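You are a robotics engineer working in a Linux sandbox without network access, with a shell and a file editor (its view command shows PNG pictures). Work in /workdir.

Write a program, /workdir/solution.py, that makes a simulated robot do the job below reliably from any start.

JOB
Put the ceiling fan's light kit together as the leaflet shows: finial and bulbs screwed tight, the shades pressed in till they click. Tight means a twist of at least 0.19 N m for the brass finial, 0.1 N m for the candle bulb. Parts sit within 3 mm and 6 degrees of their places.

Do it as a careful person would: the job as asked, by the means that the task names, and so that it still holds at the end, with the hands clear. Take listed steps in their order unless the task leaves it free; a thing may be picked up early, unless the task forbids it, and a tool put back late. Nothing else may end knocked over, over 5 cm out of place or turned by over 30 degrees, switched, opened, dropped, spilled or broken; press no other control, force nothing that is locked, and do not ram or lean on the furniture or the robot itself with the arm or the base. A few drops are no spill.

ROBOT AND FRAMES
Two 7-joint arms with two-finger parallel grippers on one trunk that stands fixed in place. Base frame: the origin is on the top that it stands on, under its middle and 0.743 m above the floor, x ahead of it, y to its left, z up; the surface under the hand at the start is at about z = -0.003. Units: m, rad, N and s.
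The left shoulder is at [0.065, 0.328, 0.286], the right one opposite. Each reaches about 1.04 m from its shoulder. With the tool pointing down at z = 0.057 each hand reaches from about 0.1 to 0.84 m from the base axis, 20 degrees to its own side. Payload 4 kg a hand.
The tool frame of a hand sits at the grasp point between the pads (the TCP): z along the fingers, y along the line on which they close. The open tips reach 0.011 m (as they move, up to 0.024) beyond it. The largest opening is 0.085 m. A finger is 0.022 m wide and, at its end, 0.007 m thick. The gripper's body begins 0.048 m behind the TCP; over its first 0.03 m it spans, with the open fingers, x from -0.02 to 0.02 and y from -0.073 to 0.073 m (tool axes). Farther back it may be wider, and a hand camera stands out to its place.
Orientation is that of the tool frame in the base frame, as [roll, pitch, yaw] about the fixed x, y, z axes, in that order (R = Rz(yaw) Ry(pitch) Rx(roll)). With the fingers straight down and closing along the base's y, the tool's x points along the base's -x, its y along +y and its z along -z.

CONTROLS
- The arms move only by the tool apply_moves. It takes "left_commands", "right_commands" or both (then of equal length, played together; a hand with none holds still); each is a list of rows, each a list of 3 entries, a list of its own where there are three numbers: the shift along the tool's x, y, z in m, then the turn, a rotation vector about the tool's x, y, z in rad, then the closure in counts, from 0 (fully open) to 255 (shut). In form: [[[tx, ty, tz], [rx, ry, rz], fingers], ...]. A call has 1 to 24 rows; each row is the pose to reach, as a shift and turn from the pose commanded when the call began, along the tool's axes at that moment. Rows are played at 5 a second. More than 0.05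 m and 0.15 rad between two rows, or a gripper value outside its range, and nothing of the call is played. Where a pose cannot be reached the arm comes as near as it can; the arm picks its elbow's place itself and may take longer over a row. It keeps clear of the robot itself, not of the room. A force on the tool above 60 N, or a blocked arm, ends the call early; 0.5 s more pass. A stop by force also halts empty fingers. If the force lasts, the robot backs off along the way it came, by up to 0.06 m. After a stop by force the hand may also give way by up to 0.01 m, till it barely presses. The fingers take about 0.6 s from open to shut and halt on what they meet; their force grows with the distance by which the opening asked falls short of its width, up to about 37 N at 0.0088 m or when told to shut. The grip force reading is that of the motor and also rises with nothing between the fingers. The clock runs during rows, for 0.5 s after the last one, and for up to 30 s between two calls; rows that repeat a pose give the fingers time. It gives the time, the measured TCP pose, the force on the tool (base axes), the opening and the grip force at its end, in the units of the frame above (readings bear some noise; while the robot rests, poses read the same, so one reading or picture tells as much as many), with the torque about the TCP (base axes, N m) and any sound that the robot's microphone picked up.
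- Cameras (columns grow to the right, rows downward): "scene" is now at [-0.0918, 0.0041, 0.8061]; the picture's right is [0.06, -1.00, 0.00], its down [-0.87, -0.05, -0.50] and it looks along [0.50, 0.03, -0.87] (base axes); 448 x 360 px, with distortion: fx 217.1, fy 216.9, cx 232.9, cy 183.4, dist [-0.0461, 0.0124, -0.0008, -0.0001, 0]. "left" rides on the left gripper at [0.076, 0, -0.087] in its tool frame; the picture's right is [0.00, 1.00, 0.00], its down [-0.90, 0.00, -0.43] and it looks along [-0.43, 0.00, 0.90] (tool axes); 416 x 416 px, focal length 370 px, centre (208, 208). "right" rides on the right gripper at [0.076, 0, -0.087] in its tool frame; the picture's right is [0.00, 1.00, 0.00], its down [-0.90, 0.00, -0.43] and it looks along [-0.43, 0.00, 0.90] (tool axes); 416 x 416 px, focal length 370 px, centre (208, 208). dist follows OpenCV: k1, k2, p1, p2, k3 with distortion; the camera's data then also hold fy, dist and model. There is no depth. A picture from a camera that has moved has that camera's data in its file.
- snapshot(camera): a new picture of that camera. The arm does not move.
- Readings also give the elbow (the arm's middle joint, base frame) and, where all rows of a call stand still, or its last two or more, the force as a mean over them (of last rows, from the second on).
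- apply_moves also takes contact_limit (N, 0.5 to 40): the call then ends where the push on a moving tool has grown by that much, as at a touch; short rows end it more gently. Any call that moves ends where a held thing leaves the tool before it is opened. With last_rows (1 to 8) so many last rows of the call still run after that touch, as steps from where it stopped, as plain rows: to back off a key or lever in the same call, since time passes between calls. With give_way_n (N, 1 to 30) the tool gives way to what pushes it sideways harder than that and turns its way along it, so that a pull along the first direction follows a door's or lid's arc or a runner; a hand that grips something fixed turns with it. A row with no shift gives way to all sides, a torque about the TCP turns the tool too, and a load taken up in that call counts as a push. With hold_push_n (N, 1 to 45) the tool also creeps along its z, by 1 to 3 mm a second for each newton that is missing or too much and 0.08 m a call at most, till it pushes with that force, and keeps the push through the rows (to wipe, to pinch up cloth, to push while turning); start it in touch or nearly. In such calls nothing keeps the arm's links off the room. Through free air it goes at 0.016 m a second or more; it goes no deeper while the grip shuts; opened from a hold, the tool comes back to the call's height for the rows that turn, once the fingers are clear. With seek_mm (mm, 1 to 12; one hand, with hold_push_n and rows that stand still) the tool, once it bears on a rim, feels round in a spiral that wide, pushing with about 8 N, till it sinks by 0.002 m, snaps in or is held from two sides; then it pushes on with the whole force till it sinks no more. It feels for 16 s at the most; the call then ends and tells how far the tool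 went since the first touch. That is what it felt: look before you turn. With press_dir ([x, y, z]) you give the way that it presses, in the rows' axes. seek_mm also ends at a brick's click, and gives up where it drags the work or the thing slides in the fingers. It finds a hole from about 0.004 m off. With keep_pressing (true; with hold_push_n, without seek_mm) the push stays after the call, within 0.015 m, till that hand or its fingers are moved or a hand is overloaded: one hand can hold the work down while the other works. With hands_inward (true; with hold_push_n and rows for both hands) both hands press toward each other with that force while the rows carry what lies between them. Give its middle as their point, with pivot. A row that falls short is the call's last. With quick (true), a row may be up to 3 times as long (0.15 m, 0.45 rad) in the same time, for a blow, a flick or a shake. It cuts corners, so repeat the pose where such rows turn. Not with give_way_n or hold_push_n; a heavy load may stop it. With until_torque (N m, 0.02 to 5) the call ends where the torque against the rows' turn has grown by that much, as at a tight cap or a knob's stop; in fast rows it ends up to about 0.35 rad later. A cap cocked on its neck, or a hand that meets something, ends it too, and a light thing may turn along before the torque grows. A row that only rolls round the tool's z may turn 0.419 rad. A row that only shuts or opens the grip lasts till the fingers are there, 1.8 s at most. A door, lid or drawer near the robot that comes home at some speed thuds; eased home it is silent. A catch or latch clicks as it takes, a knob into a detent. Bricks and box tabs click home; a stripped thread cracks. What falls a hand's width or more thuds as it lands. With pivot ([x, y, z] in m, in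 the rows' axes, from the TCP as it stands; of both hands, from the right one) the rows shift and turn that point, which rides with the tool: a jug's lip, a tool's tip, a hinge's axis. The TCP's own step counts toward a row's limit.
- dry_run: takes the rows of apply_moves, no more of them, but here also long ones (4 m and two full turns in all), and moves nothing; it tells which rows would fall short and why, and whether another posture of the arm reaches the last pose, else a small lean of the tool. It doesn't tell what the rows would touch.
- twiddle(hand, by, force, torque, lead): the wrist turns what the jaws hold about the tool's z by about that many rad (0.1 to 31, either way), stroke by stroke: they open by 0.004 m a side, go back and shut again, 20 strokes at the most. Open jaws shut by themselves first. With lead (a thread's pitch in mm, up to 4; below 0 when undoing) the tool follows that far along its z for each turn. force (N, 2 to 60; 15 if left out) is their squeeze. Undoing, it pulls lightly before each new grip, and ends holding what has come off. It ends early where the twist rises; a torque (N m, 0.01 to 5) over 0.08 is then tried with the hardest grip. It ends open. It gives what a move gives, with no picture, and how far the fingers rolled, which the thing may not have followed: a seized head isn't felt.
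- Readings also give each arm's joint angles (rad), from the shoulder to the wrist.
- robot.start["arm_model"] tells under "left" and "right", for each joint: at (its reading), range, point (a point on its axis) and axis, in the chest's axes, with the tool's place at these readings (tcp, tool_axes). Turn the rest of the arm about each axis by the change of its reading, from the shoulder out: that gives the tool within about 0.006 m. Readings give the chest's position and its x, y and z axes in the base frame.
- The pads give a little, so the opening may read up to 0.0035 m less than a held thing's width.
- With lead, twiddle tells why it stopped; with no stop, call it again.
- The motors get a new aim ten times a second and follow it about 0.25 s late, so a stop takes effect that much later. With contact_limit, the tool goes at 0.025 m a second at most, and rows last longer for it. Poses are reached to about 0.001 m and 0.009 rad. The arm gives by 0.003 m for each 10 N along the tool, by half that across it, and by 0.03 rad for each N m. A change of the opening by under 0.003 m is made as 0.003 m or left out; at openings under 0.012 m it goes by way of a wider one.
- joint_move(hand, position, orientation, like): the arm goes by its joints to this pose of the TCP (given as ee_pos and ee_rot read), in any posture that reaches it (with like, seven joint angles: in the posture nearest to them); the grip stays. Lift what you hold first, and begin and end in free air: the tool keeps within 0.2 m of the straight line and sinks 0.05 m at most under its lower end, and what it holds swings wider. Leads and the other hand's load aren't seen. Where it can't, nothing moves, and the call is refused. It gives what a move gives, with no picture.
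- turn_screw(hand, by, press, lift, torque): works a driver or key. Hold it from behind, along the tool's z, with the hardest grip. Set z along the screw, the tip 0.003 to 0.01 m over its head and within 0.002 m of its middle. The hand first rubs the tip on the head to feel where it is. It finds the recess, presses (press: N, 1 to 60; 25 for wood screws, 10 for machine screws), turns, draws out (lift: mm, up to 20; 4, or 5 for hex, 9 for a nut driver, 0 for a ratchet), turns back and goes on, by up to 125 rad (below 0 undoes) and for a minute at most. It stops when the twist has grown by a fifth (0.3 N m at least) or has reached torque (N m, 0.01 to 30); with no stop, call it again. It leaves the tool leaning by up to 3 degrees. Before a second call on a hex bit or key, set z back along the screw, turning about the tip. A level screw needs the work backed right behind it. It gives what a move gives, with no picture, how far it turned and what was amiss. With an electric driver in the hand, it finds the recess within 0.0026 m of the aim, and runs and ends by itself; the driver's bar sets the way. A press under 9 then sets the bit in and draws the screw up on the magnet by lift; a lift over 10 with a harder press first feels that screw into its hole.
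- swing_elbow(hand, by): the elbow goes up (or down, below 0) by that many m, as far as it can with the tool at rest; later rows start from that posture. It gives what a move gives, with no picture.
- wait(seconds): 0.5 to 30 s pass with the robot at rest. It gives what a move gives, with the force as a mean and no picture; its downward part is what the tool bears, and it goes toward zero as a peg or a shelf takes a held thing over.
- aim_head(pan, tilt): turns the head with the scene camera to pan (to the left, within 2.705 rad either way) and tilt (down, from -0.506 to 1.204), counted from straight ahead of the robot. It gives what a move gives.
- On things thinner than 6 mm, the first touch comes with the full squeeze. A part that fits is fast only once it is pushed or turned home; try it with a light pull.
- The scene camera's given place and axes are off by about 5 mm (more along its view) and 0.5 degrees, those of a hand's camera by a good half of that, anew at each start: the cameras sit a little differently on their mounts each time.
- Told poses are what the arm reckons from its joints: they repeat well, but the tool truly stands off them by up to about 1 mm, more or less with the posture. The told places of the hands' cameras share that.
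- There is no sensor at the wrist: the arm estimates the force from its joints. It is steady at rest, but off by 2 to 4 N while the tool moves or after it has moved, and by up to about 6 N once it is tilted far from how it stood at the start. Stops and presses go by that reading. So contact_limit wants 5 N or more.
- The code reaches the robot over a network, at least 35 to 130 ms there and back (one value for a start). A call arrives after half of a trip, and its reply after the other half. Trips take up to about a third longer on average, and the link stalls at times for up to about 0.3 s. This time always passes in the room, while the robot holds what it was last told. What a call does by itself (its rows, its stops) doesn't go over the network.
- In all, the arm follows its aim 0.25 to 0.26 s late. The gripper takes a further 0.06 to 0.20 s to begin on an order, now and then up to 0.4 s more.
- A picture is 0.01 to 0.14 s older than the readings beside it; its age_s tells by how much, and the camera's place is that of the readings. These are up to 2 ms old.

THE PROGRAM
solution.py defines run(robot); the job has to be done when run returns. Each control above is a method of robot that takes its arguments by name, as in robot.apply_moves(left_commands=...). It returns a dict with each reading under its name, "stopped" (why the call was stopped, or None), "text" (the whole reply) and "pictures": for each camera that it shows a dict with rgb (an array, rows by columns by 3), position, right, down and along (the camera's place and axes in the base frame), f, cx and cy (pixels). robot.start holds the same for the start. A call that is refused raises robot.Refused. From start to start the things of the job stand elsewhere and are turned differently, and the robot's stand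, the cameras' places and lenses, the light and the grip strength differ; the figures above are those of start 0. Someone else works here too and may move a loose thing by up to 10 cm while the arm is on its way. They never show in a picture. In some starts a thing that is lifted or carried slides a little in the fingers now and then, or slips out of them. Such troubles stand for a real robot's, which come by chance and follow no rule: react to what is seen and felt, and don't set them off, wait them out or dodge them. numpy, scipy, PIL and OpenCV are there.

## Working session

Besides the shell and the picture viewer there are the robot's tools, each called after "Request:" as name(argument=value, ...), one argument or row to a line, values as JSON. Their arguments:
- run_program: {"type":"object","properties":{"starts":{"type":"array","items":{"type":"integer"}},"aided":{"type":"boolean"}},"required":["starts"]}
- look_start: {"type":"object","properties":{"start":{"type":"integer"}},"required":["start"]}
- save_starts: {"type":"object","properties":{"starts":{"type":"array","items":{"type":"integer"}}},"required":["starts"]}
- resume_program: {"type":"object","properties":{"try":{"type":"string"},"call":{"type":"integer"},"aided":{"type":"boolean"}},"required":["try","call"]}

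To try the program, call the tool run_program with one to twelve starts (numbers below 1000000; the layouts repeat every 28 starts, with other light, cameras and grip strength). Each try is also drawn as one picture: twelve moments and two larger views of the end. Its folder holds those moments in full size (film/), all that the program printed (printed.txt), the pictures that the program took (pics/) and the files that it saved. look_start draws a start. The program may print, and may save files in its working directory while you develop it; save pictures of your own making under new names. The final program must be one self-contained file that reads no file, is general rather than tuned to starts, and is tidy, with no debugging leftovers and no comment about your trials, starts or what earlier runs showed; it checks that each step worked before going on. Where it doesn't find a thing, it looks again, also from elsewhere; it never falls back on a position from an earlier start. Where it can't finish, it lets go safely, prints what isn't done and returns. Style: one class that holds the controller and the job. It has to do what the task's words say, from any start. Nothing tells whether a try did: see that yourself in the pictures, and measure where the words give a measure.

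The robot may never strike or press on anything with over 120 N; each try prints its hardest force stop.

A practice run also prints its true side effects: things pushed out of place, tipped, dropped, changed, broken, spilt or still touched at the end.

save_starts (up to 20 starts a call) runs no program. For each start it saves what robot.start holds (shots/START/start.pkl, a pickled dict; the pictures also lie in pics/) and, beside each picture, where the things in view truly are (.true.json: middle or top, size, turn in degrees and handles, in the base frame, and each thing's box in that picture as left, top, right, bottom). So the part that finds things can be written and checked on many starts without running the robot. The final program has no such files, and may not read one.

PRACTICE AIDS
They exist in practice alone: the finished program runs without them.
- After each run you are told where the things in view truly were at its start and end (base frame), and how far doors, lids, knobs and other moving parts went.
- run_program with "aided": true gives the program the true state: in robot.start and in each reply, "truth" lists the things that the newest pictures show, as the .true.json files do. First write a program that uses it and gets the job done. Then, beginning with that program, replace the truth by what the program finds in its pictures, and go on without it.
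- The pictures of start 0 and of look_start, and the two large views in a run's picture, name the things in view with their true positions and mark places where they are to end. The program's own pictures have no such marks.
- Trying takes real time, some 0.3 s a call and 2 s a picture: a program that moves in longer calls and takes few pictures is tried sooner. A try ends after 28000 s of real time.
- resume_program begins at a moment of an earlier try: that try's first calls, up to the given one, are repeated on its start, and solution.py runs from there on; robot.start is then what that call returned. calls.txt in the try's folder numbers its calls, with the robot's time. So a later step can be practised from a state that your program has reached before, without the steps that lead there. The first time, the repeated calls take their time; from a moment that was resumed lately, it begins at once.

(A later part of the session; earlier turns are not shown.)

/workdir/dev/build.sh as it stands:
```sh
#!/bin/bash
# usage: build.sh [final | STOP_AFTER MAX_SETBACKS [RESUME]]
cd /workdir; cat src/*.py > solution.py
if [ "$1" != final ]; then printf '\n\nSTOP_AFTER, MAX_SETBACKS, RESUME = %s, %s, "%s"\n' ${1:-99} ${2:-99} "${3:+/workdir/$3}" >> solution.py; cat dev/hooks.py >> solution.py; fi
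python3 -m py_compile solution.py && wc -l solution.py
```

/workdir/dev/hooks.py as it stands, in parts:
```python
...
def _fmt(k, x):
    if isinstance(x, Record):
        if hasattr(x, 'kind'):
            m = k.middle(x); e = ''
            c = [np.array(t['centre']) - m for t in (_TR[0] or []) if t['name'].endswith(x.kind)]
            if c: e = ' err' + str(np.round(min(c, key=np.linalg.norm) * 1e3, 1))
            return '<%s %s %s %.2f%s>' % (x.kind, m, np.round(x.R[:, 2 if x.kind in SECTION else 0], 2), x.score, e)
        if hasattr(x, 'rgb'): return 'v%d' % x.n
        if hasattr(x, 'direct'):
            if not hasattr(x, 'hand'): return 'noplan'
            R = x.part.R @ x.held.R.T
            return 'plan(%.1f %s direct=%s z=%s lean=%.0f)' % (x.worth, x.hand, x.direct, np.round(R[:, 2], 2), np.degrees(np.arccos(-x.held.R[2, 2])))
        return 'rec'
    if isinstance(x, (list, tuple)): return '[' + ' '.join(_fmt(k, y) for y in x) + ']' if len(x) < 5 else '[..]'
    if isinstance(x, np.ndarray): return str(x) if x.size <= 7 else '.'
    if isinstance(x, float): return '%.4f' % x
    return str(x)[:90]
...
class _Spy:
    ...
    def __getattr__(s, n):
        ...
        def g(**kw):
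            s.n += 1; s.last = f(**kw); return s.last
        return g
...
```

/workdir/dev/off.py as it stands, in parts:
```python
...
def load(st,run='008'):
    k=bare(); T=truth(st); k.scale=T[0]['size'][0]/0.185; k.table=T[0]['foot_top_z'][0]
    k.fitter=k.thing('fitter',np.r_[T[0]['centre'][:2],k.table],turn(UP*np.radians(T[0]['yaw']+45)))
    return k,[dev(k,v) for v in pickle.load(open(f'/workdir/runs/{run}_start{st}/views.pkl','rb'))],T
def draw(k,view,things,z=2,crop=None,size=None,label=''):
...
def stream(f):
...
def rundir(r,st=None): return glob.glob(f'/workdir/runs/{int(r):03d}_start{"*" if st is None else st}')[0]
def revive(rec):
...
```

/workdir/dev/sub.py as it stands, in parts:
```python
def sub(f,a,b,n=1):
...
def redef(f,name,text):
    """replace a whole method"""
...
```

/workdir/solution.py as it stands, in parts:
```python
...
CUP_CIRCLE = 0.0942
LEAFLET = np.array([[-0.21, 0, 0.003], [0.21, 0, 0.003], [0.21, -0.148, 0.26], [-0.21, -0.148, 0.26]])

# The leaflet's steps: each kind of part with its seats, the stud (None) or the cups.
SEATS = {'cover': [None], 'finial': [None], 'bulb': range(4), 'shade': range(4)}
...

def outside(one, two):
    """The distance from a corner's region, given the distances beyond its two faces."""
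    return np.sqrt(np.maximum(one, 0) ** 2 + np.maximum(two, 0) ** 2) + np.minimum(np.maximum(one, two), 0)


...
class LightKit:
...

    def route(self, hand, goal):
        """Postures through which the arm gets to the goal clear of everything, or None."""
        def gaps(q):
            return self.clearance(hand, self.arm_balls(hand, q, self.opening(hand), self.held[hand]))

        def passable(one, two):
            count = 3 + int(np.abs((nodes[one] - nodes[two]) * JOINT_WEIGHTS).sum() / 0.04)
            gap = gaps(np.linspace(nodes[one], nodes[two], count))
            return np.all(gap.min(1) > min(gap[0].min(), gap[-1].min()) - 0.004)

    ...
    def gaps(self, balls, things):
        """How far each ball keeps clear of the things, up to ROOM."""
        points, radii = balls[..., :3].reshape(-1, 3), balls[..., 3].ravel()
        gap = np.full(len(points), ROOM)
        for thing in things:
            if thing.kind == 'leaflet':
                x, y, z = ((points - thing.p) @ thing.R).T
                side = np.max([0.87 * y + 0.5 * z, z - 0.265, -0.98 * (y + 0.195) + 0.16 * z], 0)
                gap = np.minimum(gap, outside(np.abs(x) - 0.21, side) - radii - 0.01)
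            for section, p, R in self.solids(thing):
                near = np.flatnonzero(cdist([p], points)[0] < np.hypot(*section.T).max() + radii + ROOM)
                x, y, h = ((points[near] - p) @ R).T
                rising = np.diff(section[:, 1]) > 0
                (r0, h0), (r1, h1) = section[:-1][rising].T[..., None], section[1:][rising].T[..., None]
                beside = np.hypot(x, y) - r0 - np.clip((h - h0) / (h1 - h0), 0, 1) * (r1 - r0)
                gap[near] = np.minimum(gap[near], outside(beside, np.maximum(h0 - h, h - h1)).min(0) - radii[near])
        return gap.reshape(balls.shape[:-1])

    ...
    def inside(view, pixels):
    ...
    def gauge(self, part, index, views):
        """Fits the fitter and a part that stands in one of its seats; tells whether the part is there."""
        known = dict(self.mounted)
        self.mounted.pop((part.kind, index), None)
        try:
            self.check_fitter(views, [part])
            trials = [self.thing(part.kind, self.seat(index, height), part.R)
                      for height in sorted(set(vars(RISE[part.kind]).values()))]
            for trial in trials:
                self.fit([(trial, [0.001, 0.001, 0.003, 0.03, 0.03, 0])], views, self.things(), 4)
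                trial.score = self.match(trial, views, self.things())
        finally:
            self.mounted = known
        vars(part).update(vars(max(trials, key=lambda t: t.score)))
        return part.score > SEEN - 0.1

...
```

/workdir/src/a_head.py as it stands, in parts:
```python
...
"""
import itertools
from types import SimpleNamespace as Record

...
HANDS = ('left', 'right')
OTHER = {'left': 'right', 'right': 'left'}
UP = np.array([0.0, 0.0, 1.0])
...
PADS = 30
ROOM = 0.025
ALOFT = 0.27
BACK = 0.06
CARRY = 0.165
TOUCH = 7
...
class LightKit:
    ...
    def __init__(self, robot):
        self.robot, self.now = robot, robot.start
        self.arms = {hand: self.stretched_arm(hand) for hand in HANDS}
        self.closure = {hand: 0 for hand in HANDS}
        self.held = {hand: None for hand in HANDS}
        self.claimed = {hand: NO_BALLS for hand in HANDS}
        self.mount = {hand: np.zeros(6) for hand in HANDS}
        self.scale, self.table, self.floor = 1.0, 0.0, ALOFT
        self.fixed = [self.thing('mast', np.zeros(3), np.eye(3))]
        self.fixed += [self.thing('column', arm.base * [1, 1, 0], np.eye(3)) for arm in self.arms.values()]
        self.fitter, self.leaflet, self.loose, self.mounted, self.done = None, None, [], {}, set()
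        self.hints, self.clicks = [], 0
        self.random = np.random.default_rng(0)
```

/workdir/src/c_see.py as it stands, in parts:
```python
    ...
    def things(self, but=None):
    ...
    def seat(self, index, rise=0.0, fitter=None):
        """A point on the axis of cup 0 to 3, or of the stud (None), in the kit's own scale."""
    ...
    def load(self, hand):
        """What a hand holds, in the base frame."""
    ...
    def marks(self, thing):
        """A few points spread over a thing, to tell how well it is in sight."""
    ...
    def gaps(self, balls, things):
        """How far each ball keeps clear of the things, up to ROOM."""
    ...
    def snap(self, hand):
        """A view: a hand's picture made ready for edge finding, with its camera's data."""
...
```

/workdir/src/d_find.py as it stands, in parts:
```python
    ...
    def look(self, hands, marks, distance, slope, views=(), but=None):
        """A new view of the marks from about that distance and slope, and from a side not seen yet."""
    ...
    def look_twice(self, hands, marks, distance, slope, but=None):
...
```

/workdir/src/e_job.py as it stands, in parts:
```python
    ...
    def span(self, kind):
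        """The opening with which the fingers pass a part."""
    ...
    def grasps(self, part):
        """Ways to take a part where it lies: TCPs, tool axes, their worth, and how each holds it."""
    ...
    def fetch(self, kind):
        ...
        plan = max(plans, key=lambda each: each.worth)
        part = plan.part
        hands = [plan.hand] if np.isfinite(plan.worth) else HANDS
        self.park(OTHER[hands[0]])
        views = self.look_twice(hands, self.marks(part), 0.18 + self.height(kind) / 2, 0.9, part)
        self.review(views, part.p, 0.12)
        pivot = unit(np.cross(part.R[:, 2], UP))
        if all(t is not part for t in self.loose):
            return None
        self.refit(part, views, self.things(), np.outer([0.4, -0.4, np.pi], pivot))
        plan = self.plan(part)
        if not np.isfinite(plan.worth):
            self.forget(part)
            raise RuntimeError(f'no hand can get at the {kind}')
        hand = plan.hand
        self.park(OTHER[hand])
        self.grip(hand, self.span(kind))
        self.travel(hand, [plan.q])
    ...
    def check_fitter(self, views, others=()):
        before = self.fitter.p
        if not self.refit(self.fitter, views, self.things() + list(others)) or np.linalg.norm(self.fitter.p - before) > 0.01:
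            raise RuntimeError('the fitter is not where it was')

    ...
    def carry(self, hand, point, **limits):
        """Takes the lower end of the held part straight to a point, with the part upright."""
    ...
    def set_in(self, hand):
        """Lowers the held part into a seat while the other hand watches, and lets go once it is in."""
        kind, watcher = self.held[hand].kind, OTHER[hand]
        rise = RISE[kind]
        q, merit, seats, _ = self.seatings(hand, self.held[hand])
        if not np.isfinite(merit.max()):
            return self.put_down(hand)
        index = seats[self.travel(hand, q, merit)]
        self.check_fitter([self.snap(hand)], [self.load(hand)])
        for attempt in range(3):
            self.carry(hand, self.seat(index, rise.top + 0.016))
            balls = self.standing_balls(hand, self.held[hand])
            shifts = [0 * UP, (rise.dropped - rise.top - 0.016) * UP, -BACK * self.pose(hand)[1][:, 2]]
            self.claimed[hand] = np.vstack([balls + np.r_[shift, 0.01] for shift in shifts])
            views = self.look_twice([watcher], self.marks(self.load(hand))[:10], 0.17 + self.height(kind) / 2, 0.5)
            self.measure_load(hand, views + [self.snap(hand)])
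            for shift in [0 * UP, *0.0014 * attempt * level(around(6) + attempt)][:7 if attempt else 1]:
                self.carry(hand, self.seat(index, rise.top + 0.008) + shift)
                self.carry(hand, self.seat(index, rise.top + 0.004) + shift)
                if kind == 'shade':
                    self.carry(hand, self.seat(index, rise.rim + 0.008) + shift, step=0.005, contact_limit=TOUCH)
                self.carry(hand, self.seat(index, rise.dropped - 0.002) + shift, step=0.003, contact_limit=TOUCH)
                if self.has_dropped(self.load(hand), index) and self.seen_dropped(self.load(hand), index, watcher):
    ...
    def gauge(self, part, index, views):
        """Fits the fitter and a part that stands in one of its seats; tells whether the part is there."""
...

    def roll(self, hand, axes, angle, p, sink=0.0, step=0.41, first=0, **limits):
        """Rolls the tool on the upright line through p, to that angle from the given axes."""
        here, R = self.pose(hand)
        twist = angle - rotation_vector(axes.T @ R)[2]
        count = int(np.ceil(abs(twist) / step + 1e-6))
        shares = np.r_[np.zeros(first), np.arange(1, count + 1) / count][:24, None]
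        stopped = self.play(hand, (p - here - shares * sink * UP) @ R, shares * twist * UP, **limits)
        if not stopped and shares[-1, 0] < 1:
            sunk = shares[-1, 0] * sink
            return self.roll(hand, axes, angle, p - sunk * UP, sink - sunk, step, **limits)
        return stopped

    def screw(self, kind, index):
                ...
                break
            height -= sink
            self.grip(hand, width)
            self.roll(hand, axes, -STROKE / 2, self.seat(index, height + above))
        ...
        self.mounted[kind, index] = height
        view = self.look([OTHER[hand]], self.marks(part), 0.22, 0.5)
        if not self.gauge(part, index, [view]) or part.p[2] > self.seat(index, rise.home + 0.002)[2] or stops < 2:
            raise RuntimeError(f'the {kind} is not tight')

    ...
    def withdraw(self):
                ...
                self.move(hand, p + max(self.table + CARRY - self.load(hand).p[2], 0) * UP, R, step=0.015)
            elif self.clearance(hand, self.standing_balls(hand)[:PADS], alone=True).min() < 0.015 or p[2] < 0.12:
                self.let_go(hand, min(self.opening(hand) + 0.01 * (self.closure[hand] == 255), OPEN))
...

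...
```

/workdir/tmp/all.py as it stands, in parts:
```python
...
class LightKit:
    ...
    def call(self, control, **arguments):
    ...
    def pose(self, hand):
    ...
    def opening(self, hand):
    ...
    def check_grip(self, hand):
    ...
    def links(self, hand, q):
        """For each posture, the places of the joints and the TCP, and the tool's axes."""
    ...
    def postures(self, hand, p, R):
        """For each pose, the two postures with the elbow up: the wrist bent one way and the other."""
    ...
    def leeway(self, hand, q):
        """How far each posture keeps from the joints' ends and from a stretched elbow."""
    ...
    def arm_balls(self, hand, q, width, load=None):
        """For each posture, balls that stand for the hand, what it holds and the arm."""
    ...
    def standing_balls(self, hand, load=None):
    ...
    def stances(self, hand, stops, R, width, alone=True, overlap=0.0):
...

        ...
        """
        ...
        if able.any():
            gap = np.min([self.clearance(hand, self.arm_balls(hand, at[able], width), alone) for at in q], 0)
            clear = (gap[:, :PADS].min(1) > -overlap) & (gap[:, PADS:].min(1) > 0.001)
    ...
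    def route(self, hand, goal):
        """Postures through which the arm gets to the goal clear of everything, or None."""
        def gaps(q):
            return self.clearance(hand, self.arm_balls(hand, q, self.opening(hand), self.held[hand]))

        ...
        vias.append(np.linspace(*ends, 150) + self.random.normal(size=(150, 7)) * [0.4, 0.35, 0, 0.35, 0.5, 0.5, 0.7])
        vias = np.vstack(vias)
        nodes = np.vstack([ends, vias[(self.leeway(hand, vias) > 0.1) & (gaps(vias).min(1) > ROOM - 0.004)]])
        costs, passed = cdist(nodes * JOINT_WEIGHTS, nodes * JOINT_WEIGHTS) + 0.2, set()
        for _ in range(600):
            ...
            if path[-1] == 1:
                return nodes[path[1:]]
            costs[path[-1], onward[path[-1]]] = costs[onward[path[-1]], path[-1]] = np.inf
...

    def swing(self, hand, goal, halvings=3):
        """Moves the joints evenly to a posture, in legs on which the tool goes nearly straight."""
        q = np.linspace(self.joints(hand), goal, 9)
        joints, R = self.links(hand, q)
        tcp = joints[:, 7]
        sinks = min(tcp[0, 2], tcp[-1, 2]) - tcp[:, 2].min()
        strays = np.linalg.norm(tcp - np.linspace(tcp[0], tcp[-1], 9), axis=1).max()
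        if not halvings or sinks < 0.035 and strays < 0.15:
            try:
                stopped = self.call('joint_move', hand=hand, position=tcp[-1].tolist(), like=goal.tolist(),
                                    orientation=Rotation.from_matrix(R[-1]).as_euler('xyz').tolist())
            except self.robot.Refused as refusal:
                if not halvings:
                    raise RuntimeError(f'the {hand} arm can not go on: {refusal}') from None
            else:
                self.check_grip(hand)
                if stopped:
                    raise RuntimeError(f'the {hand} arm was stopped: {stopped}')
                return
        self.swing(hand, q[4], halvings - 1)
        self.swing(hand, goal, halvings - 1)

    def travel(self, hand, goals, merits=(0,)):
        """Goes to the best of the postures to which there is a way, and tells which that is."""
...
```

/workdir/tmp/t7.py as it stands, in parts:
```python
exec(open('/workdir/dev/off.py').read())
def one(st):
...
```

```bash
cd /workdir && cat > tmp/ed.py <<'EOF'
exec(open('/workdir/dev/sub.py').read())
redef('b','clearance','''
    def clearance(self, hand, q, width, load=None, alone=False):
        """For each posture, how far each ball keeps from the room, the things and, unless alone, the other arm."""
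        balls, joints = self.arm_balls(hand, q, width, load), self.links(hand, q)[0]
        ground = np.interp(balls[..., 1], [-0.36, -0.28, 0.55, 0.7], [ALOFT, self.floor, self.floor, ALOFT])
        gap = np.minimum(self.gaps(balls, self.things()), balls[..., 2] - balls[..., 3] - ground)
        upper_arm = np.linspace(joints[:, 1], joints[:, 3], 6, axis=1)
        gap[:, -1] = np.minimum(gap[:, -1], np.linalg.norm(upper_arm - joints[:, 7:], axis=2).min(1) - 0.135)
        if not alone:
            other = np.vstack([self.standing_balls(OTHER[hand], self.held[OTHER[hand]]), self.claimed[OTHER[hand]]])
            apart = (cdist(balls.reshape(-1, 4)[:, :3], other[:, :3]) - other[:, 3]).min(1)
            gap = np.minimum(gap, apart.reshape(gap.shape) - balls[..., 3] - 0.01)
        return gap
''')
sub('b',"self.clearance(hand, self.arm_balls(hand, at[able], width), alone) for at in q]","self.clearance(hand, at[able], width, alone=alone) for at in q]")
sub('b',"return self.clearance(hand, self.arm_balls(hand, q, self.opening(hand), self.held[hand]))","return self.clearance(hand, q, self.opening(hand), self.held[hand])")
sub('b','''        vias = np.vstack(vias)
        nodes = np.vstack([ends, vias[(self.leeway(hand, vias) > 0.1) & (gaps(vias).min(1) > ROOM - 0.004)]])
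''','''        vias = np.vstack(vias + self.trail[hand][-12:])
        vias = vias[(self.leeway(hand, vias) > 0.1) & (self.links(hand, vias)[0][:, 7, 2] < CEILING)]
        nodes = np.vstack([ends, vias[gaps(vias).min(1) > ROOM - 0.004]])
''')
redef('b','swing','''
    def swing(self, hand, goal, halvings=3):
        """Moves the joints evenly to a posture, in legs on which the tool goes nearly straight.

        Tells whether the robot would go that way.
        """
        q = np.linspace(self.joints(hand), goal, 9)
        joints, R = self.links(hand, q)
        tcp = joints[:, 7]
        sinks = min(tcp[0, 2], tcp[-1, 2]) - tcp[:, 2].min()
        strays = np.linalg.norm(tcp - np.linspace(tcp[0], tcp[-1], 9), axis=1).max()
        if not halvings or sinks < 0.035 and strays < 0.15:
            with contextlib.suppress(self.robot.Refused):
                stopped = self.call('joint_move', hand=hand, position=tcp[-1].tolist(), like=goal.tolist(),
                                    orientation=Rotation.from_matrix(R[-1]).as_euler('xyz').tolist())
                self.check_grip(hand)
                if stopped:
                    raise RuntimeError(f'the {hand} arm was stopped: {stopped}')
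                return True
        return halvings > 0 and self.swing(hand, q[4], halvings - 1) and self.swing(hand, goal, halvings - 1)
''')
redef('b','travel','''
    def travel(self, hand, goals, merits):
        """Goes to the best of the postures to which there is a way, and tells which that is."""
        choices = [choice for choice in np.argsort(merits)[::-1] if np.isfinite(merits[choice])]
        for choice in itertools.islice(itertools.cycle(choices), 6):
            way = self.route(hand, goals[choice])
            self.trail[hand] += way
            if way and all(self.swing(hand, posture) for posture in way):
                return choice
        raise RuntimeError(f'there is no clear way for the {hand} arm')
''')
sub('b',"def travel(self, hand, goals, merits):","def travel(self, hand, goals, merits=(0,)):")
sub('b','clear of everything, or None."""','clear of everything; none if it can not."""')
sub('b',"return nodes[path[1:]]","return list(nodes[path[1:]])")
sub('b',"np.inf\n        return None","np.inf\n        return []")
sub('a',"import itertools\n","import contextlib\nimport itertools\n")
sub('a',"ALOFT = 0.27\n","ALOFT = 0.27\nCEILING = 0.65\n")
sub('a',"        self.mount = {","        self.trail = {hand: [] for hand in HANDS}\n        self.mount = {")
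sub('e',"self.clearance(hand, self.standing_balls(hand)[:PADS], alone=True).min() < 0.015 or p[2] < 0.12:","self.gaps(self.standing_balls(hand)[:PADS], self.things()).min() < 0.015 or p[2] < 0.12:")
sub('e',"step=0.41, first=0,","step=0.41, first=1,")
sub('e','''        before = self.fitter.p
''','''        before = self.fitter.p = np.r_[self.fitter.p[:2], self.table]
''')
sub('e','''        self.check_fitter([self.snap(hand)], [self.load(hand)])
        for attempt in range(3):
            self.carry(hand, self.seat(index, rise.top + 0.016))
            balls = self.standing_balls(hand, self.held[hand])
            shifts = [0 * UP, (rise.dropped - rise.top - 0.016) * UP, -BACK * self.pose(hand)[1][:, 2]]
            self.claimed[hand] = np.vstack([balls + np.r_[shift, 0.01] for shift in shifts])
''','''        balls, down = self.standing_balls(hand, self.held[hand]), (rise.dropped - CARRY) * self.scale * UP
        shifts = [*np.linspace(0, down, 4), down - BACK * self.pose(hand)[1][:, 2]]
        self.claimed[hand] = np.vstack([balls + np.r_[shift, 0.01] for shift in shifts])
        self.check_fitter([self.look([watcher], self.marks(self.fitter), 0.38, 0.7, but=self.fitter)])
        for attempt in range(3):
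            self.carry(hand, self.seat(index, rise.top + 0.016))
''')
sub('e','''        view = self.look([OTHER[hand]], self.marks(part), 0.22, 0.5)
        if not self.gauge(part, index, [view]) or part.p[2] > self.seat(index, rise.home + 0.002)[2] or stops < 2:''','''        views = self.look_twice([OTHER[hand]], self.marks(part), 0.22, 0.4)
        if not self.gauge(part, index, views) or part.p[2] > self.seat(index, rise.home + 0.003)[2] or stops < 2:''')
sub('/workdir/dev/hooks.py',"np.arccos(-x.held.R[2, 2])","np.arccos(np.clip(-x.held.R[2, 2], -1, 1))")
EOF
python3 tmp/ed.py && dev/build.sh 99 3
```

```text
1347 solution.py
```

Request:
run_program(
  starts=[0,3,7],
  aided=true,
)

```text
start 0: the program ran to its end; ended at 1424 s after 544 calls; force stops 0; side effects: none; picture: runs/028_start0/film.png
truly, at the start (base frame, m): fan light fitter middle [0.435, 0.011, 0.037], turned 92.0 degrees; brass centre cover middle [0.293, 0.255, 0.013], turned 175.0 degrees; brass finial middle [0.177, 0.276, 0.013], turned -175.0 degrees; candle bulb middle [0.205, 0.163, 0.017], turned 116.0 degrees; candle bulb middle [0.247, 0.034, 0.012], turned -147.0 degrees; candle bulb middle [0.22, 0.2, 0.044], turned 175.0 degrees; candle bulb middle [0.248, 0.125, 0.017], turned -142.0 degrees; amber tulip shade middle [0.866, 0.186, 0.042], turned 103.0 degrees; amber tulip shade middle [0.721, 0.211, 0.042], turned 172.0 degrees; amber tulip shade middle [0.838, 0.039, 0.042], turned 129.0 degrees; amber tulip shade middle [0.705, 0.094, 0.042], turned 172.0 degrees; fan light leaflet middle [0.412, -0.238, 0.13], turned 175.0 degrees; bulb board middle [0.252, 0.183, 0.008], turned 175.0 degrees
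truly, at the end (base frame, m): fan light fitter middle [0.43, 0.012, 0.037], turned 87.0 degrees; brass centre cover middle [0.43, 0.011, 0.053], turned 140.0 degrees; brass finial middle [0.43, 0.012, 0.08], turned -125.0 degrees; candle bulb middle [0.365, -0.047, 0.084], turned 147.0 degrees; candle bulb middle [0.49, -0.053, 0.084], turned 3.0 degrees; candle bulb middle [0.496, 0.072, 0.084], turned -107.0 degrees; candle bulb middle [0.371, 0.078, 0.084], turned 161.0 degrees; amber tulip shade middle [0.866, 0.186, 0.042], turned 103.0 degrees; amber tulip shade middle [0.721, 0.211, 0.042], turned 172.0 degrees; amber tulip shade middle [0.838, 0.039, 0.042], turned 129.0 degrees; amber tulip shade middle [0.705, 0.094, 0.042], turned 172.0 degrees; shade board middle [0.772, 0.144, 0.0], turned 172.0 degrees; keep carton short first flap middle [0.397, -0.547, 0.153], turned to 182.5 degrees (shut 0.0, open 190.0); keep carton long front flap middle [0.223, -0.738, 0.203], turned to 132.6 degrees (shut 0.0, open 190.0)
truly, parts that move: keep carton short first flap turns from 0 (shut) to 190 (open) degrees: 182.5 at the start, 182.5 to 182.5 on the way, 182.5 at the end; keep carton long front flap turns from 0 (shut) to 190 (open) degrees: 132.6 at the start, 132.6 to 132.6 on the way, 132.6 at the end; keep carton long rear flap turns from 0 (shut) to 190 (open) degrees: 176.9 at the start, 176.9 to 176.9 on the way, 176.9 at the end
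Setback: no hand can get at the shade.
Setback: no hand can get at the shade.
Setback: no hand can get at the shade.
Setback: no hand can get at the shade.
stopped early
t 1424.4 cpu 120 calls 544 pics 115 undone ['shade', 'shade', 'shade', 'shade']

start 3: the program ran to its end; ended at 1437 s after 541 calls; force stops 0; side effects: none; picture: runs/028_start3/film.png
truly, at the start (base frame, m): fan light fitter middle [0.467, 0.048, 0.039], turned -155.0 degrees; brass centre cover middle [0.282, 0.291, 0.015], turned 180.0 degrees; brass finial middle [0.199, 0.291, 0.021], turned 180.0 degrees; candle bulb middle [0.281, 0.226, 0.047], turned 180.0 degrees; candle bulb middle [0.143, 0.091, 0.014], turned 99.0 degrees; candle bulb middle [0.079, 0.186, 0.014], turned -51.0 degrees; candle bulb middle [0.229, 0.117, 0.019], turned 60.0 degrees; amber tulip shade middle [0.894, 0.22, 0.045], turned -124.0 degrees; amber tulip shade middle [0.753, 0.205, 0.045], turned 103.0 degrees; amber tulip shade middle [0.814, 0.054, 0.045], turned 166.0 degrees; amber tulip shade middle [0.69, 0.069, 0.045], turned -141.0 degrees; fan light leaflet middle [0.542, -0.239, 0.131], turned 162.0 degrees; bulb board middle [0.246, 0.212, 0.009], turned 180.0 degrees; shade board middle [0.766, 0.133, 0.001], turned 166.0 degrees
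truly, at the end (base frame, m): fan light fitter middle [0.469, 0.048, 0.039], turned -158.0 degrees; brass centre cover middle [0.469, 0.048, 0.056], turned 146.0 degrees; brass finial middle [0.469, 0.048, 0.084], turned -123.0 degrees; candle bulb middle [0.505, 0.133, 0.089], turned -95.0 degrees; candle bulb middle [0.383, 0.085, 0.089], turned -42.0 degrees; candle bulb middle [0.554, 0.012, 0.089], turned -73.0 degrees; candle bulb middle [0.432, -0.037, 0.089], turned 27.0 degrees; amber tulip shade middle [0.894, 0.22, 0.045], turned -124.0 degrees; amber tulip shade middle [0.79, 0.168, 0.039], turned 34.0 degrees; amber tulip shade middle [0.814, 0.054, 0.045], turned 166.0 degrees; amber tulip shade middle [0.69, 0.069, 0.045], turned -141.0 degrees; shade board middle [0.766, 0.133, 0.001], turned 166.0 degrees; keep carton short first flap middle [0.372, -0.517, 0.185], turned to 166.2 degrees (shut 0.0, open 190.0); fan light leaflet middle [0.542, -0.239, 0.131], turned 162.0 degrees; keep carton long front flap middle [0.16, -0.715, 0.191], turned to 165.7 degrees (shut 0.0, open 190.0); keep carton long rear flap middle [0.535, -0.759, 0.168], turned to 186.4 degrees (shut 0.0, open 190.0)
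truly, parts that move: keep carton short first flap turns from 0 (shut) to 190 (open) degrees: 166.2 at the start, 166.2 to 166.2 on the way, 166.2 at the end; keep carton long rear flap turns from 0 (shut) to 190 (open) degrees: 186.4 at the start, 186.4 to 186.4 on the way, 186.4 at the end; keep carton long front flap turns from 0 (shut) to 190 (open) degrees: 165.7 at the start, 165.7 to 165.7 on the way, 165.7 at the end
Setback: there is no clear way for the right arm.
Setback: no hand can get at the shade.
Setback: no hand can get at the shade.
Setback: no hand can get at the shade.
stopped early
t 1436.4 cpu 125 calls 541 pics 110 undone ['shade', 'shade', 'shade', 'shade']

start 7: the program ran to its end; ended at 1260 s after 502 calls; force stops 0; side effects: none; picture: runs/028_start7/film.png
truly, at the start (base frame, m): fan light fitter middle [0.528, 0.113, 0.034], turned -94.0 degrees; brass centre cover middle [0.305, 0.333, 0.008], turned 178.0 degrees; brass finial middle [0.188, 0.317, 0.01], turned -40.0 degrees; candle bulb middle [0.276, 0.242, 0.013], turned 129.0 degrees; candle bulb middle [0.316, 0.152, 0.013], turned 56.0 degrees; candle bulb middle [0.199, 0.258, 0.013], turned 52.0 degrees; candle bulb middle [0.232, 0.16, 0.013], turned 118.0 degrees; amber tulip shade middle [0.895, 0.397, 0.039], turned -99.0 degrees; amber tulip shade middle [0.762, 0.348, 0.039], turned 66.0 degrees; amber tulip shade middle [0.855, 0.213, 0.039], turned -177.0 degrees; amber tulip shade middle [0.735, 0.186, 0.039], turned 10.0 degrees; fan light leaflet middle [0.555, -0.147, 0.124], turned -171.0 degrees; bulb board middle [0.265, 0.253, 0.002], turned 178.0 degrees
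truly, at the end (base frame, m): fan light fitter middle [0.525, 0.113, 0.034], turned -100.0 degrees; brass centre cover middle [0.525, 0.114, 0.051], turned 113.0 degrees; brass finial middle [0.525, 0.113, 0.08], turned 177.0 degrees; candle bulb middle [0.47, 0.192, 0.086], turned -120.0 degrees; candle bulb middle [0.603, 0.168, 0.086], turned -53.0 degrees; candle bulb middle [0.446, 0.058, 0.086], turned -117.0 degrees; candle bulb middle [0.58, 0.035, 0.086], turned -33.0 degrees; amber tulip shade middle [0.895, 0.397, 0.039], turned -99.0 degrees; amber tulip shade middle [0.838, 0.308, 0.039], turned 66.0 degrees; amber tulip shade middle [0.855, 0.213, 0.039], turned -177.0 degrees; amber tulip shade middle [0.736, 0.186, 0.039], turned 9.0 degrees; shade board middle [0.788, 0.273, -0.006], turned -177.0 degrees; keep carton long front flap middle [0.357, -0.671, 0.15], turned to 179.2 degrees (shut 0.0, open 190.0); keep carton short first flap middle [0.516, -0.463, 0.144], turned to 180.5 degrees (shut 0.0, open 190.0)
truly, parts that move: keep carton short first flap turns from 0 (shut) to 190 (open) degrees: 180.5 at the start, 180.5 to 180.5 on the way, 180.5 at the end; keep carton long front flap turns from 0 (shut) to 190 (open) degrees: 179.2 at the start, 179.2 to 179.2 on the way, 179.2 at the end; keep carton long rear flap turns from 0 (shut) to 190 (open) degrees: 163.7 at the start, 163.7 to 163.7 on the way, 163.7 at the end
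Setback: the bulb did not stay in its seat.
Setback: no hand can get at the shade.
Setback: no hand can get at the shade.
Setback: no hand can get at the shade.
stopped early
t 1260.4 cpu 89 calls 502 pics 104 undone ['shade', 'shade', 'shade', 'shade']
```

```bash
cd /workdir && cat > tmp/d1.py <<'EOF'
exec(open('/workdir/dev/off.py').read())
S=stream(rundir(28,0)+'/views.pkl'); k=revive(S[-12])
for part in [t for t in k.loose if t.kind=='shade']:
    p,R,worth,holds=k.grasps(part); print(part.p,len(p),worth.max(),holds[worth.argmax()])
    for hand in HANDS:
        stops=[p - BACK * R[..., 2], p, p + 0.08 * UP]
        q = np.array([k.postures(hand, s, R) for s in stops]); lee=k.leeway(hand,q).min(0)
        able=(lee>0.12); print(hand,'able',able.sum())
        gap=np.array([k.clearance(hand,at[able],k.span('shade'),alone=True) for at in q])
        print(' pads',gap[...,:PADS].min(2).max(1),' rest',gap[...,PADS:].min(2).max(1), gap.min(0)[:,PADS:].min(1).max())
        i=gap.min(0)[:,PADS:].min(1).argmax(); print(np.round(gap[1,i]*1e3).astype(int))
EOF
python3 tmp/d1.py; grep -n -B12 -A3 '!set_in' runs/028_start7/trace.txt | cut -c1-200; grep -n -B8 'no clear way' runs/028_start3/trace.txt | cut -c1-200
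```

```text
[0.7041 0.0935 0.0036] 864 0.0231228027335324 (np.float64(0.0), np.float64(0.0))
left able 714
 pads [ 0.025  -0.0101  0.025 ]  rest [0.025  0.0085 0.025 ] 0.008485098717465871
[ 10  10   9  10  15   9   9   9   9  14  10  10   9  10  15  -9 -10  -2   5  13  -9 -10  -2   5  13  -9 -10  -2   5  13  13  23  25   8  20  25  25  25  25  25  25  25
  25  25  25  25  25  25  25  25  25]
right able 490
 pads [ 0.025  -0.0102  0.025 ]  rest [0.025  0.0084 0.025 ] 0.008394772250766954
[  8   8   8   8  13   8   8   7   8  13   9   9   8   9  14  -9 -10  -2   5  13  -9 -10  -2   5  13  -9 -10  -2   5  13  12  22  25   8  20  25  25  25  25  25  25  24
  25  25  25  25  25  25  25  25  25]
[0.8372 0.0382 0.0041] 864 0.027628142744356765 (np.float64(0.0), np.float64(0.0))
left able 341
 pads [ 0.025 -0.011  0.025]  rest [0.025  0.0076 0.025 ] 0.007636876054607635
[-12  -8  -1   7  14  -9 -10  -3   5  12  -7 -12  -5   3  10  10   9   8  10  15   9   9   8   9  13   9   9   9   9  13   8  18  25  12  20  25  25  25  25  25  25  25
  25  25  25  25  25  25  25  25  25]
right able 246
 pads [ 0.025  -0.0109  0.025 ]  rest [0.025  0.0019 0.025 ] 0.001916432000500897
[  8   9  10  10  11   9   9   9   9  10  11  10   9   9  12  -4 -10 -11  -4   3  -7 -13  -7   0   7 -11 -10  -3   4  11  10  19  25   2  11  25  25  25  25  25  25   7
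  25  25  25  25  25  25  25  25  25]
[0.8654 0.1842 0.0033] 864 0.03047939319260795 (np.float64(0.0), np.float64(0.0))
left able 375
 pads [ 0.025  -0.0103  0.025 ]  rest [0.025  0.0083 0.025 ] 0.008294566648633744
[ 10  10   9  10  14   9   9   8   9  14   9   9   9   9  14  -9 -10  -3   5  13  -9 -10  -3   5  13  -9 -10  -3   5  13  12  23  25   8  20  25  25  25  25  25  25  25
  25  25  25  25  25  25  25  25  25]
right able 79
 pads [ 0.025 -0.011  0.025]  rest [0.025  0.0006 0.0228] 0.0005711489884733193
[ -6 -11 -10  -5   1 -11 -10  -5   1   6 -10  -5   1   6  12   7   8   9  11  12   8   8   8   9  11   9   8   7   9  13   1   8  25  11  19  20  25  25  25  25  25   1
  25  25  25  25  25  25  25  25  25]
530- 865.4    66  snap right v69 [0.635 0.11  0.424] [-0.15 -0.21 -0.97]
531- 865.4    66  refit <fitter [0.5242 0.1122 0.042 ] [0.8 0.6 0. ] 0.61 err[ 0.8 -0.2 -8. ]> [v69] True
532- 865.4    66  gauge <bulb [0.5824 0.0354 0.0924] [-0.01 -0.01  1.  ] 0.67 err[ 0.6 -0.4 -2.4]> 3 [v69] -> True
533- 865.4    66  has_dropped <bulb [0.5824 0.0354 0.0924] [-0.01 -0.01  1.  ] 0.67 err[ 0.6 -0.4 -2.4]> 3 -> True
534- 865.4    66  >let_go left 0.0416
535- 866.9    66   #339 apply l [0.5671, 0.0264, 0.1021]  F[0.4, 0.6, -0.9] M0.01 w0.0412 rows2  
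536- 868.2    66   #340 apply l [0.5249, 0.0003, 0.1359]  F[1.3, 1.0, 0.1] M0.08 w0.0412 rows4  
537- 868.2    66      off [-0.3 -0.5 -0.7]
538- 868.2    66  snap right v70 [0.635 0.11  0.424] [-0.15 -0.21 -0.97]
539- 868.2    66  refit <fitter [0.5242 0.112  0.0421] [0.8  0.61 0.  ] 0.61 err[ 0.8 -0.  -8.1]> [v70] True
540- 868.2    66  gauge <bulb [0.5832 0.0366 0.0985] [-0. -0.  1.] 0.71 err[-0.2 -1.6 -8.5]> 3 [v70] -> True
541- 868.2    66  has_dropped <bulb [0.5832 0.0366 0.0985] [-0. -0.  1.] 0.71 err[-0.2 -1.6 -8.5]> 3 -> False
542: 868.2    66  !set_in RuntimeError('the bulb did not stay in its seat')
543- 868.2    66 >take_stock
544- 868.2    66  >withdraw
545- 872.2    66   #342 joint r [0.3259, -0.4914, 0.4516]  dq 0.03 q[-0.52 -0.1   0.03  1.5   0.    1.6   0.35]  
507- 842.5    69 STEP at call 320 scale 0.982 table -0.0021
508- 842.5    69 >fetch bulb
509- 842.5    69  plan <bulb [0.0785 0.1868 0.0149] [-0.68  0.73  0.02] 0.67 err[ 0.5 -0.8 -0.9]> -> plan(-6.0 right direct=False z=[-0.3   0.32 -0.9 ] lean=115)
510- 846.5    69  #321 joint l [0.3264, 0.4919, 0.452]  dq 0.02 q[-0.53 -0.1   0.02  1.5   0.    1.6  -1.23]  
511- 853.0    69  #322 joint r [0.4543, -0.136, 0.302]  dq 0.02 q[ 0.22  0.4  -0.04  1.42 -0.29  1.45 -0.37]  
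512- 859.5    69  #323 joint r [0.1468, 0.1704, 0.1052]  dq 0.01 q[ 1.08  0.9   0.    1.34 -0.57  1.32 -2.33]  
513- 860.9    69  #324 apply r [0.1469, 0.1704, 0.1054]  F[0.0, -0.6, 0.3] M-0.04 w0.0847 rows2  
514- 860.9    69  snap right v66 [0.202 0.096 0.174] [-0.57  0.41 -0.71]
515: 860.9    83  !fetch RuntimeError('there is no clear way for the right arm')
```

```bash
cd /workdir && cat > tmp/ed.py <<'EOF'
exec(open('/workdir/dev/sub.py').read())
sub('c','''                rising = np.diff(section[:, 1]) > 0
                (r0, h0), (r1, h1) = section[:-1][rising].T[..., None], section[1:][rising].T[..., None]
                beside = np.hypot(x, y) - r0 - np.clip((h - h0) / (h1 - h0), 0, 1) * (r1 - r0)
                gap[near] = np.minimum(gap[near], outside(beside, np.maximum(h0 - h, h - h1)).min(0) - radii[near])
''','''                gap[near] = np.minimum(gap[near], beyond(section, np.hypot(x, y), h) - radii[near])
''')
sub('c','''                side = np.max([0.87 * y + 0.5 * z, z - 0.265, -0.98 * (y + 0.195) + 0.16 * z], 0)
                gap = np.minimum(gap, outside(np.abs(x) - 0.21, side) - radii - 0.01)
''','''                ways = np.array([np.abs(x) - LEAFLET[1, 0], beyond(LEAFLET_STAND, y, z)])
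                away = np.linalg.norm(np.maximum(ways, 0), axis=0) + np.minimum(ways.max(0), 0)
                gap = np.minimum(gap, away - radii - 0.01)
''')
sub('a','''def outside(one, two):
    """The distance from a corner's region, given the distances beyond its two faces."""
    return np.sqrt(np.maximum(one, 0) ** 2 + np.maximum(two, 0) ** 2) + np.minimum(np.maximum(one, two), 0)
''','''def beyond(polygon, x, y):
    """How far points lie outside a polygon; below zero inside. A side at x = 0 may be left out."""
    (x0, y0), (dx, dy) = polygon[:-1].T[..., None], np.diff(polygon, axis=0).T[..., None]
    x, y = x - x0, y - y0
    share = np.clip((x * dx + y * dy) / (dx * dx + dy * dy), 0, 1)
    crossings = np.sum(((y < 0) != (y < dy)) & ((x * dy < y * dx) == (dy > 0)), 0)
    return np.sqrt(np.min((x - share * dx) ** 2 + (y - share * dy) ** 2, 0)) * (1 - 2 * (crossings % 2))
''')
sub('a',"[-0.21, -0.148, 0.26]])\n","[-0.21, -0.148, 0.26]])\nLEAFLET_STAND = np.array([(0, 0), (-0.152, 0.265), (-0.195, 0), (0, 0)])\n")
sub('b',"def route(self, hand, goal):","def route(self, hand, goal, room):")
sub('b','gets to the goal clear of everything; none if it can not."""','gets to the goal with that much room to spare, if any."""')
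sub('b',"return self.clearance(hand, q, self.opening(hand), self.held[hand])","return np.minimum(self.clearance(hand, q, self.opening(hand), self.held[hand]).min(1), room)")
sub('b',"return np.all(gap.min(1) > min(gap[0].min(), gap[-1].min()) - 0.004)","return gap.min() > min(gap[0], gap[-1]) - 0.004")
sub('b',"vias[gaps(vias).min(1) > ROOM - 0.004]","vias[gaps(vias) > room - 0.004]")
sub('b','''        for choice in itertools.islice(itertools.cycle(choices), 6):
            way = self.route(hand, goals[choice])
''','''        for choice, room in zip(itertools.cycle(choices), np.linspace(ROOM, ROOM / 2, 6)):
            way = self.route(hand, goals[choice], room)
''')
sub('e',"vars(part).update(vars(max(trials, key=lambda t: t.score)))","vars(part).update(vars(max(trials, key=lambda t: t.score - 12 * min(abs(t.p[2] - part.p[2]), 0.006))))")
EOF
python3 tmp/ed.py && python3 tmp/d1.py | grep -v '^ *[0-9]\|^\[ *-\?[0-9]* '; dev/build.sh 99 3 runs/028_start0/$(cd runs/028_start0; grep -B1 -m1 '>fetch shade' trace.txt | head -1 | sed 's/.*call \([0-9]*\).*/state\1.pkl/'); grep RESUME solution.py | head -1;  for s in 0 3 7; do grep -B1 -m1 '>fetch shade' runs/028_start$s/trace.txt; grep -c Refused runs/028_start$s/trace.txt; done; tail -1 runs/028_start0/calls.txt
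```

```text
[0.7041 0.0935 0.0036] 864 21.346490554319736 (np.float64(0.0), np.float64(0.0))
left able 716
 pads [0.025  0.0073 0.025 ]  rest [0.025  0.0109 0.025 ] 0.010911782786767535
right able 497
 pads [0.025  0.0073 0.025 ]  rest [0.025  0.0109 0.025 ] 0.010928475563216914
[0.8372 0.0382 0.0041] 864 21.35099589433051 (np.float64(0.0), np.float64(3.141592653589793))
left able 341
 pads [0.025  0.0069 0.025 ]  rest [0.025  0.0105 0.025 ] 0.010487300735205918
right able 246
 pads [0.025 0.006 0.025]  rest [0.025  0.0089 0.025 ] 0.008887790176910819
[0.8654 0.1842 0.0033] 864 21.353847144778882 (np.float64(0.0), np.float64(0.0))
left able 375
 pads [0.025  0.0069 0.025 ]  rest [0.025  0.0105 0.025 ] 0.010512280130943154
right able 77
 pads [0.025 0.006 0.025]  rest [0.025  0.0037 0.025 ] 0.003736142829855661
1350 solution.py
STOP_AFTER, MAX_SETBACKS, RESUME = 99, 3, "/workdir/runs/028_start0/state500.pkl"
1318.4   106 STEP at call 500 scale 0.935 table -0.0019
1318.4   106 >fetch shade
1
1342.1   114 STEP at call 510 scale 0.982 table -0.0021
1342.1   114 >fetch shade
3
1169.5    77 STEP at call 470 scale 1.019 table -0.0084
1169.5    77 >fetch shade
4
543 1424.4 s snapshot
```

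```bash
cd /workdir && sed -i 's/s.n += 1; s.last = f(\*\*kw); return s.last/s.last = f(**kw); s.n += 1; return s.last/' dev/hooks.py && dev/build.sh 99 3 runs/028_start0/state500.pkl; grep -n ' 1318.4 s' runs/028_start0/calls.txt; grep -n ' 1342.1 s' runs/028_start3/calls.txt;  grep -n ' 1169.5 s' runs/028_start7/calls.txt
```

```text
1350 solution.py
498:498 1318.4 s joint_move
506:506 1342.1 s joint_move
465:465 1169.5 s joint_move
```

Request:
resume_program(
  try="028_start0",
  call=499,
  aided=true,
)

```text
start 0: the program ran to its end; ended at 1611 s after 146 calls; force stops 0; side effects: none; picture: runs/029_start0/film.png
truly, at the start (base frame, m): fan light fitter middle [0.435, 0.011, 0.037], turned 92.0 degrees; brass centre cover middle [0.293, 0.255, 0.013], turned 175.0 degrees; brass finial middle [0.177, 0.276, 0.013], turned -175.0 degrees; candle bulb middle [0.205, 0.163, 0.017], turned 116.0 degrees; candle bulb middle [0.247, 0.034, 0.012], turned -147.0 degrees; candle bulb middle [0.22, 0.2, 0.044], turned 175.0 degrees; candle bulb middle [0.248, 0.125, 0.017], turned -142.0 degrees; amber tulip shade middle [0.866, 0.186, 0.042], turned 103.0 degrees; amber tulip shade middle [0.721, 0.211, 0.042], turned 172.0 degrees; amber tulip shade middle [0.838, 0.039, 0.042], turned 129.0 degrees; amber tulip shade middle [0.705, 0.094, 0.042], turned 172.0 degrees; fan light leaflet middle [0.412, -0.238, 0.13], turned 175.0 degrees; bulb board middle [0.252, 0.183, 0.008], turned 175.0 degrees
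truly, at the end (base frame, m): fan light fitter middle [0.431, 0.015, 0.037], turned 88.0 degrees; brass centre cover middle [0.43, 0.014, 0.053], turned 140.0 degrees; brass finial middle [0.431, 0.015, 0.08], turned -125.0 degrees; candle bulb middle [0.366, -0.045, 0.084], turned 145.0 degrees; candle bulb middle [0.491, -0.05, 0.084], turned 3.0 degrees; candle bulb middle [0.496, 0.075, 0.084], turned -106.0 degrees; candle bulb middle [0.371, 0.08, 0.084], turned 159.0 degrees; amber tulip shade middle [0.866, 0.186, 0.042], turned 103.0 degrees; amber tulip shade middle [0.721, 0.211, 0.042], turned 172.0 degrees; amber tulip shade middle [0.838, 0.039, 0.042], turned 129.0 degrees; amber tulip shade middle [0.496, 0.075, 0.076], turned 82.0 degrees; keep carton short first flap middle [0.397, -0.547, 0.153], turned to 182.5 degrees (shut 0.0, open 190.0); bulb board middle [0.252, 0.183, 0.008], turned 175.0 degrees; fan light leaflet middle [0.412, -0.238, 0.13], turned 175.0 degrees; shade board middle [0.772, 0.144, 0.0], turned 172.0 degrees; keep carton long front flap middle [0.223, -0.738, 0.203], turned to 132.6 degrees (shut 0.0, open 190.0)
truly, parts that move: keep carton short first flap turns from 0 (shut) to 190 (open) degrees: 182.5 at the start, 182.5 to 182.5 on the way, 182.5 at the end; keep carton long front flap turns from 0 (shut) to 190 (open) degrees: 132.6 at the start, 132.6 to 132.6 on the way, 132.6 at the end; keep carton long rear flap turns from 0 (shut) to 190 (open) degrees: 176.9 at the start, 176.9 to 176.9 on the way, 176.9 at the end
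Setback: the left arm was stopped: stopped in row 2 (left hand): the held thing left the tool; the commanded pose is now the measured one.
Setback: the left arm was stopped: stopped in row 4 (left hand): the held thing left the tool; the commanded pose is now the measured one.
Setback: the left arm was stopped: stopped in row 3 (left hand): the held thing left the tool; the commanded pose is now the measured one.
Setback: the shade did not click.
stopped early
t 1610.5 cpu 19 calls 646 pics 25 undone ['shade', 'shade', 'shade', 'shade']
```

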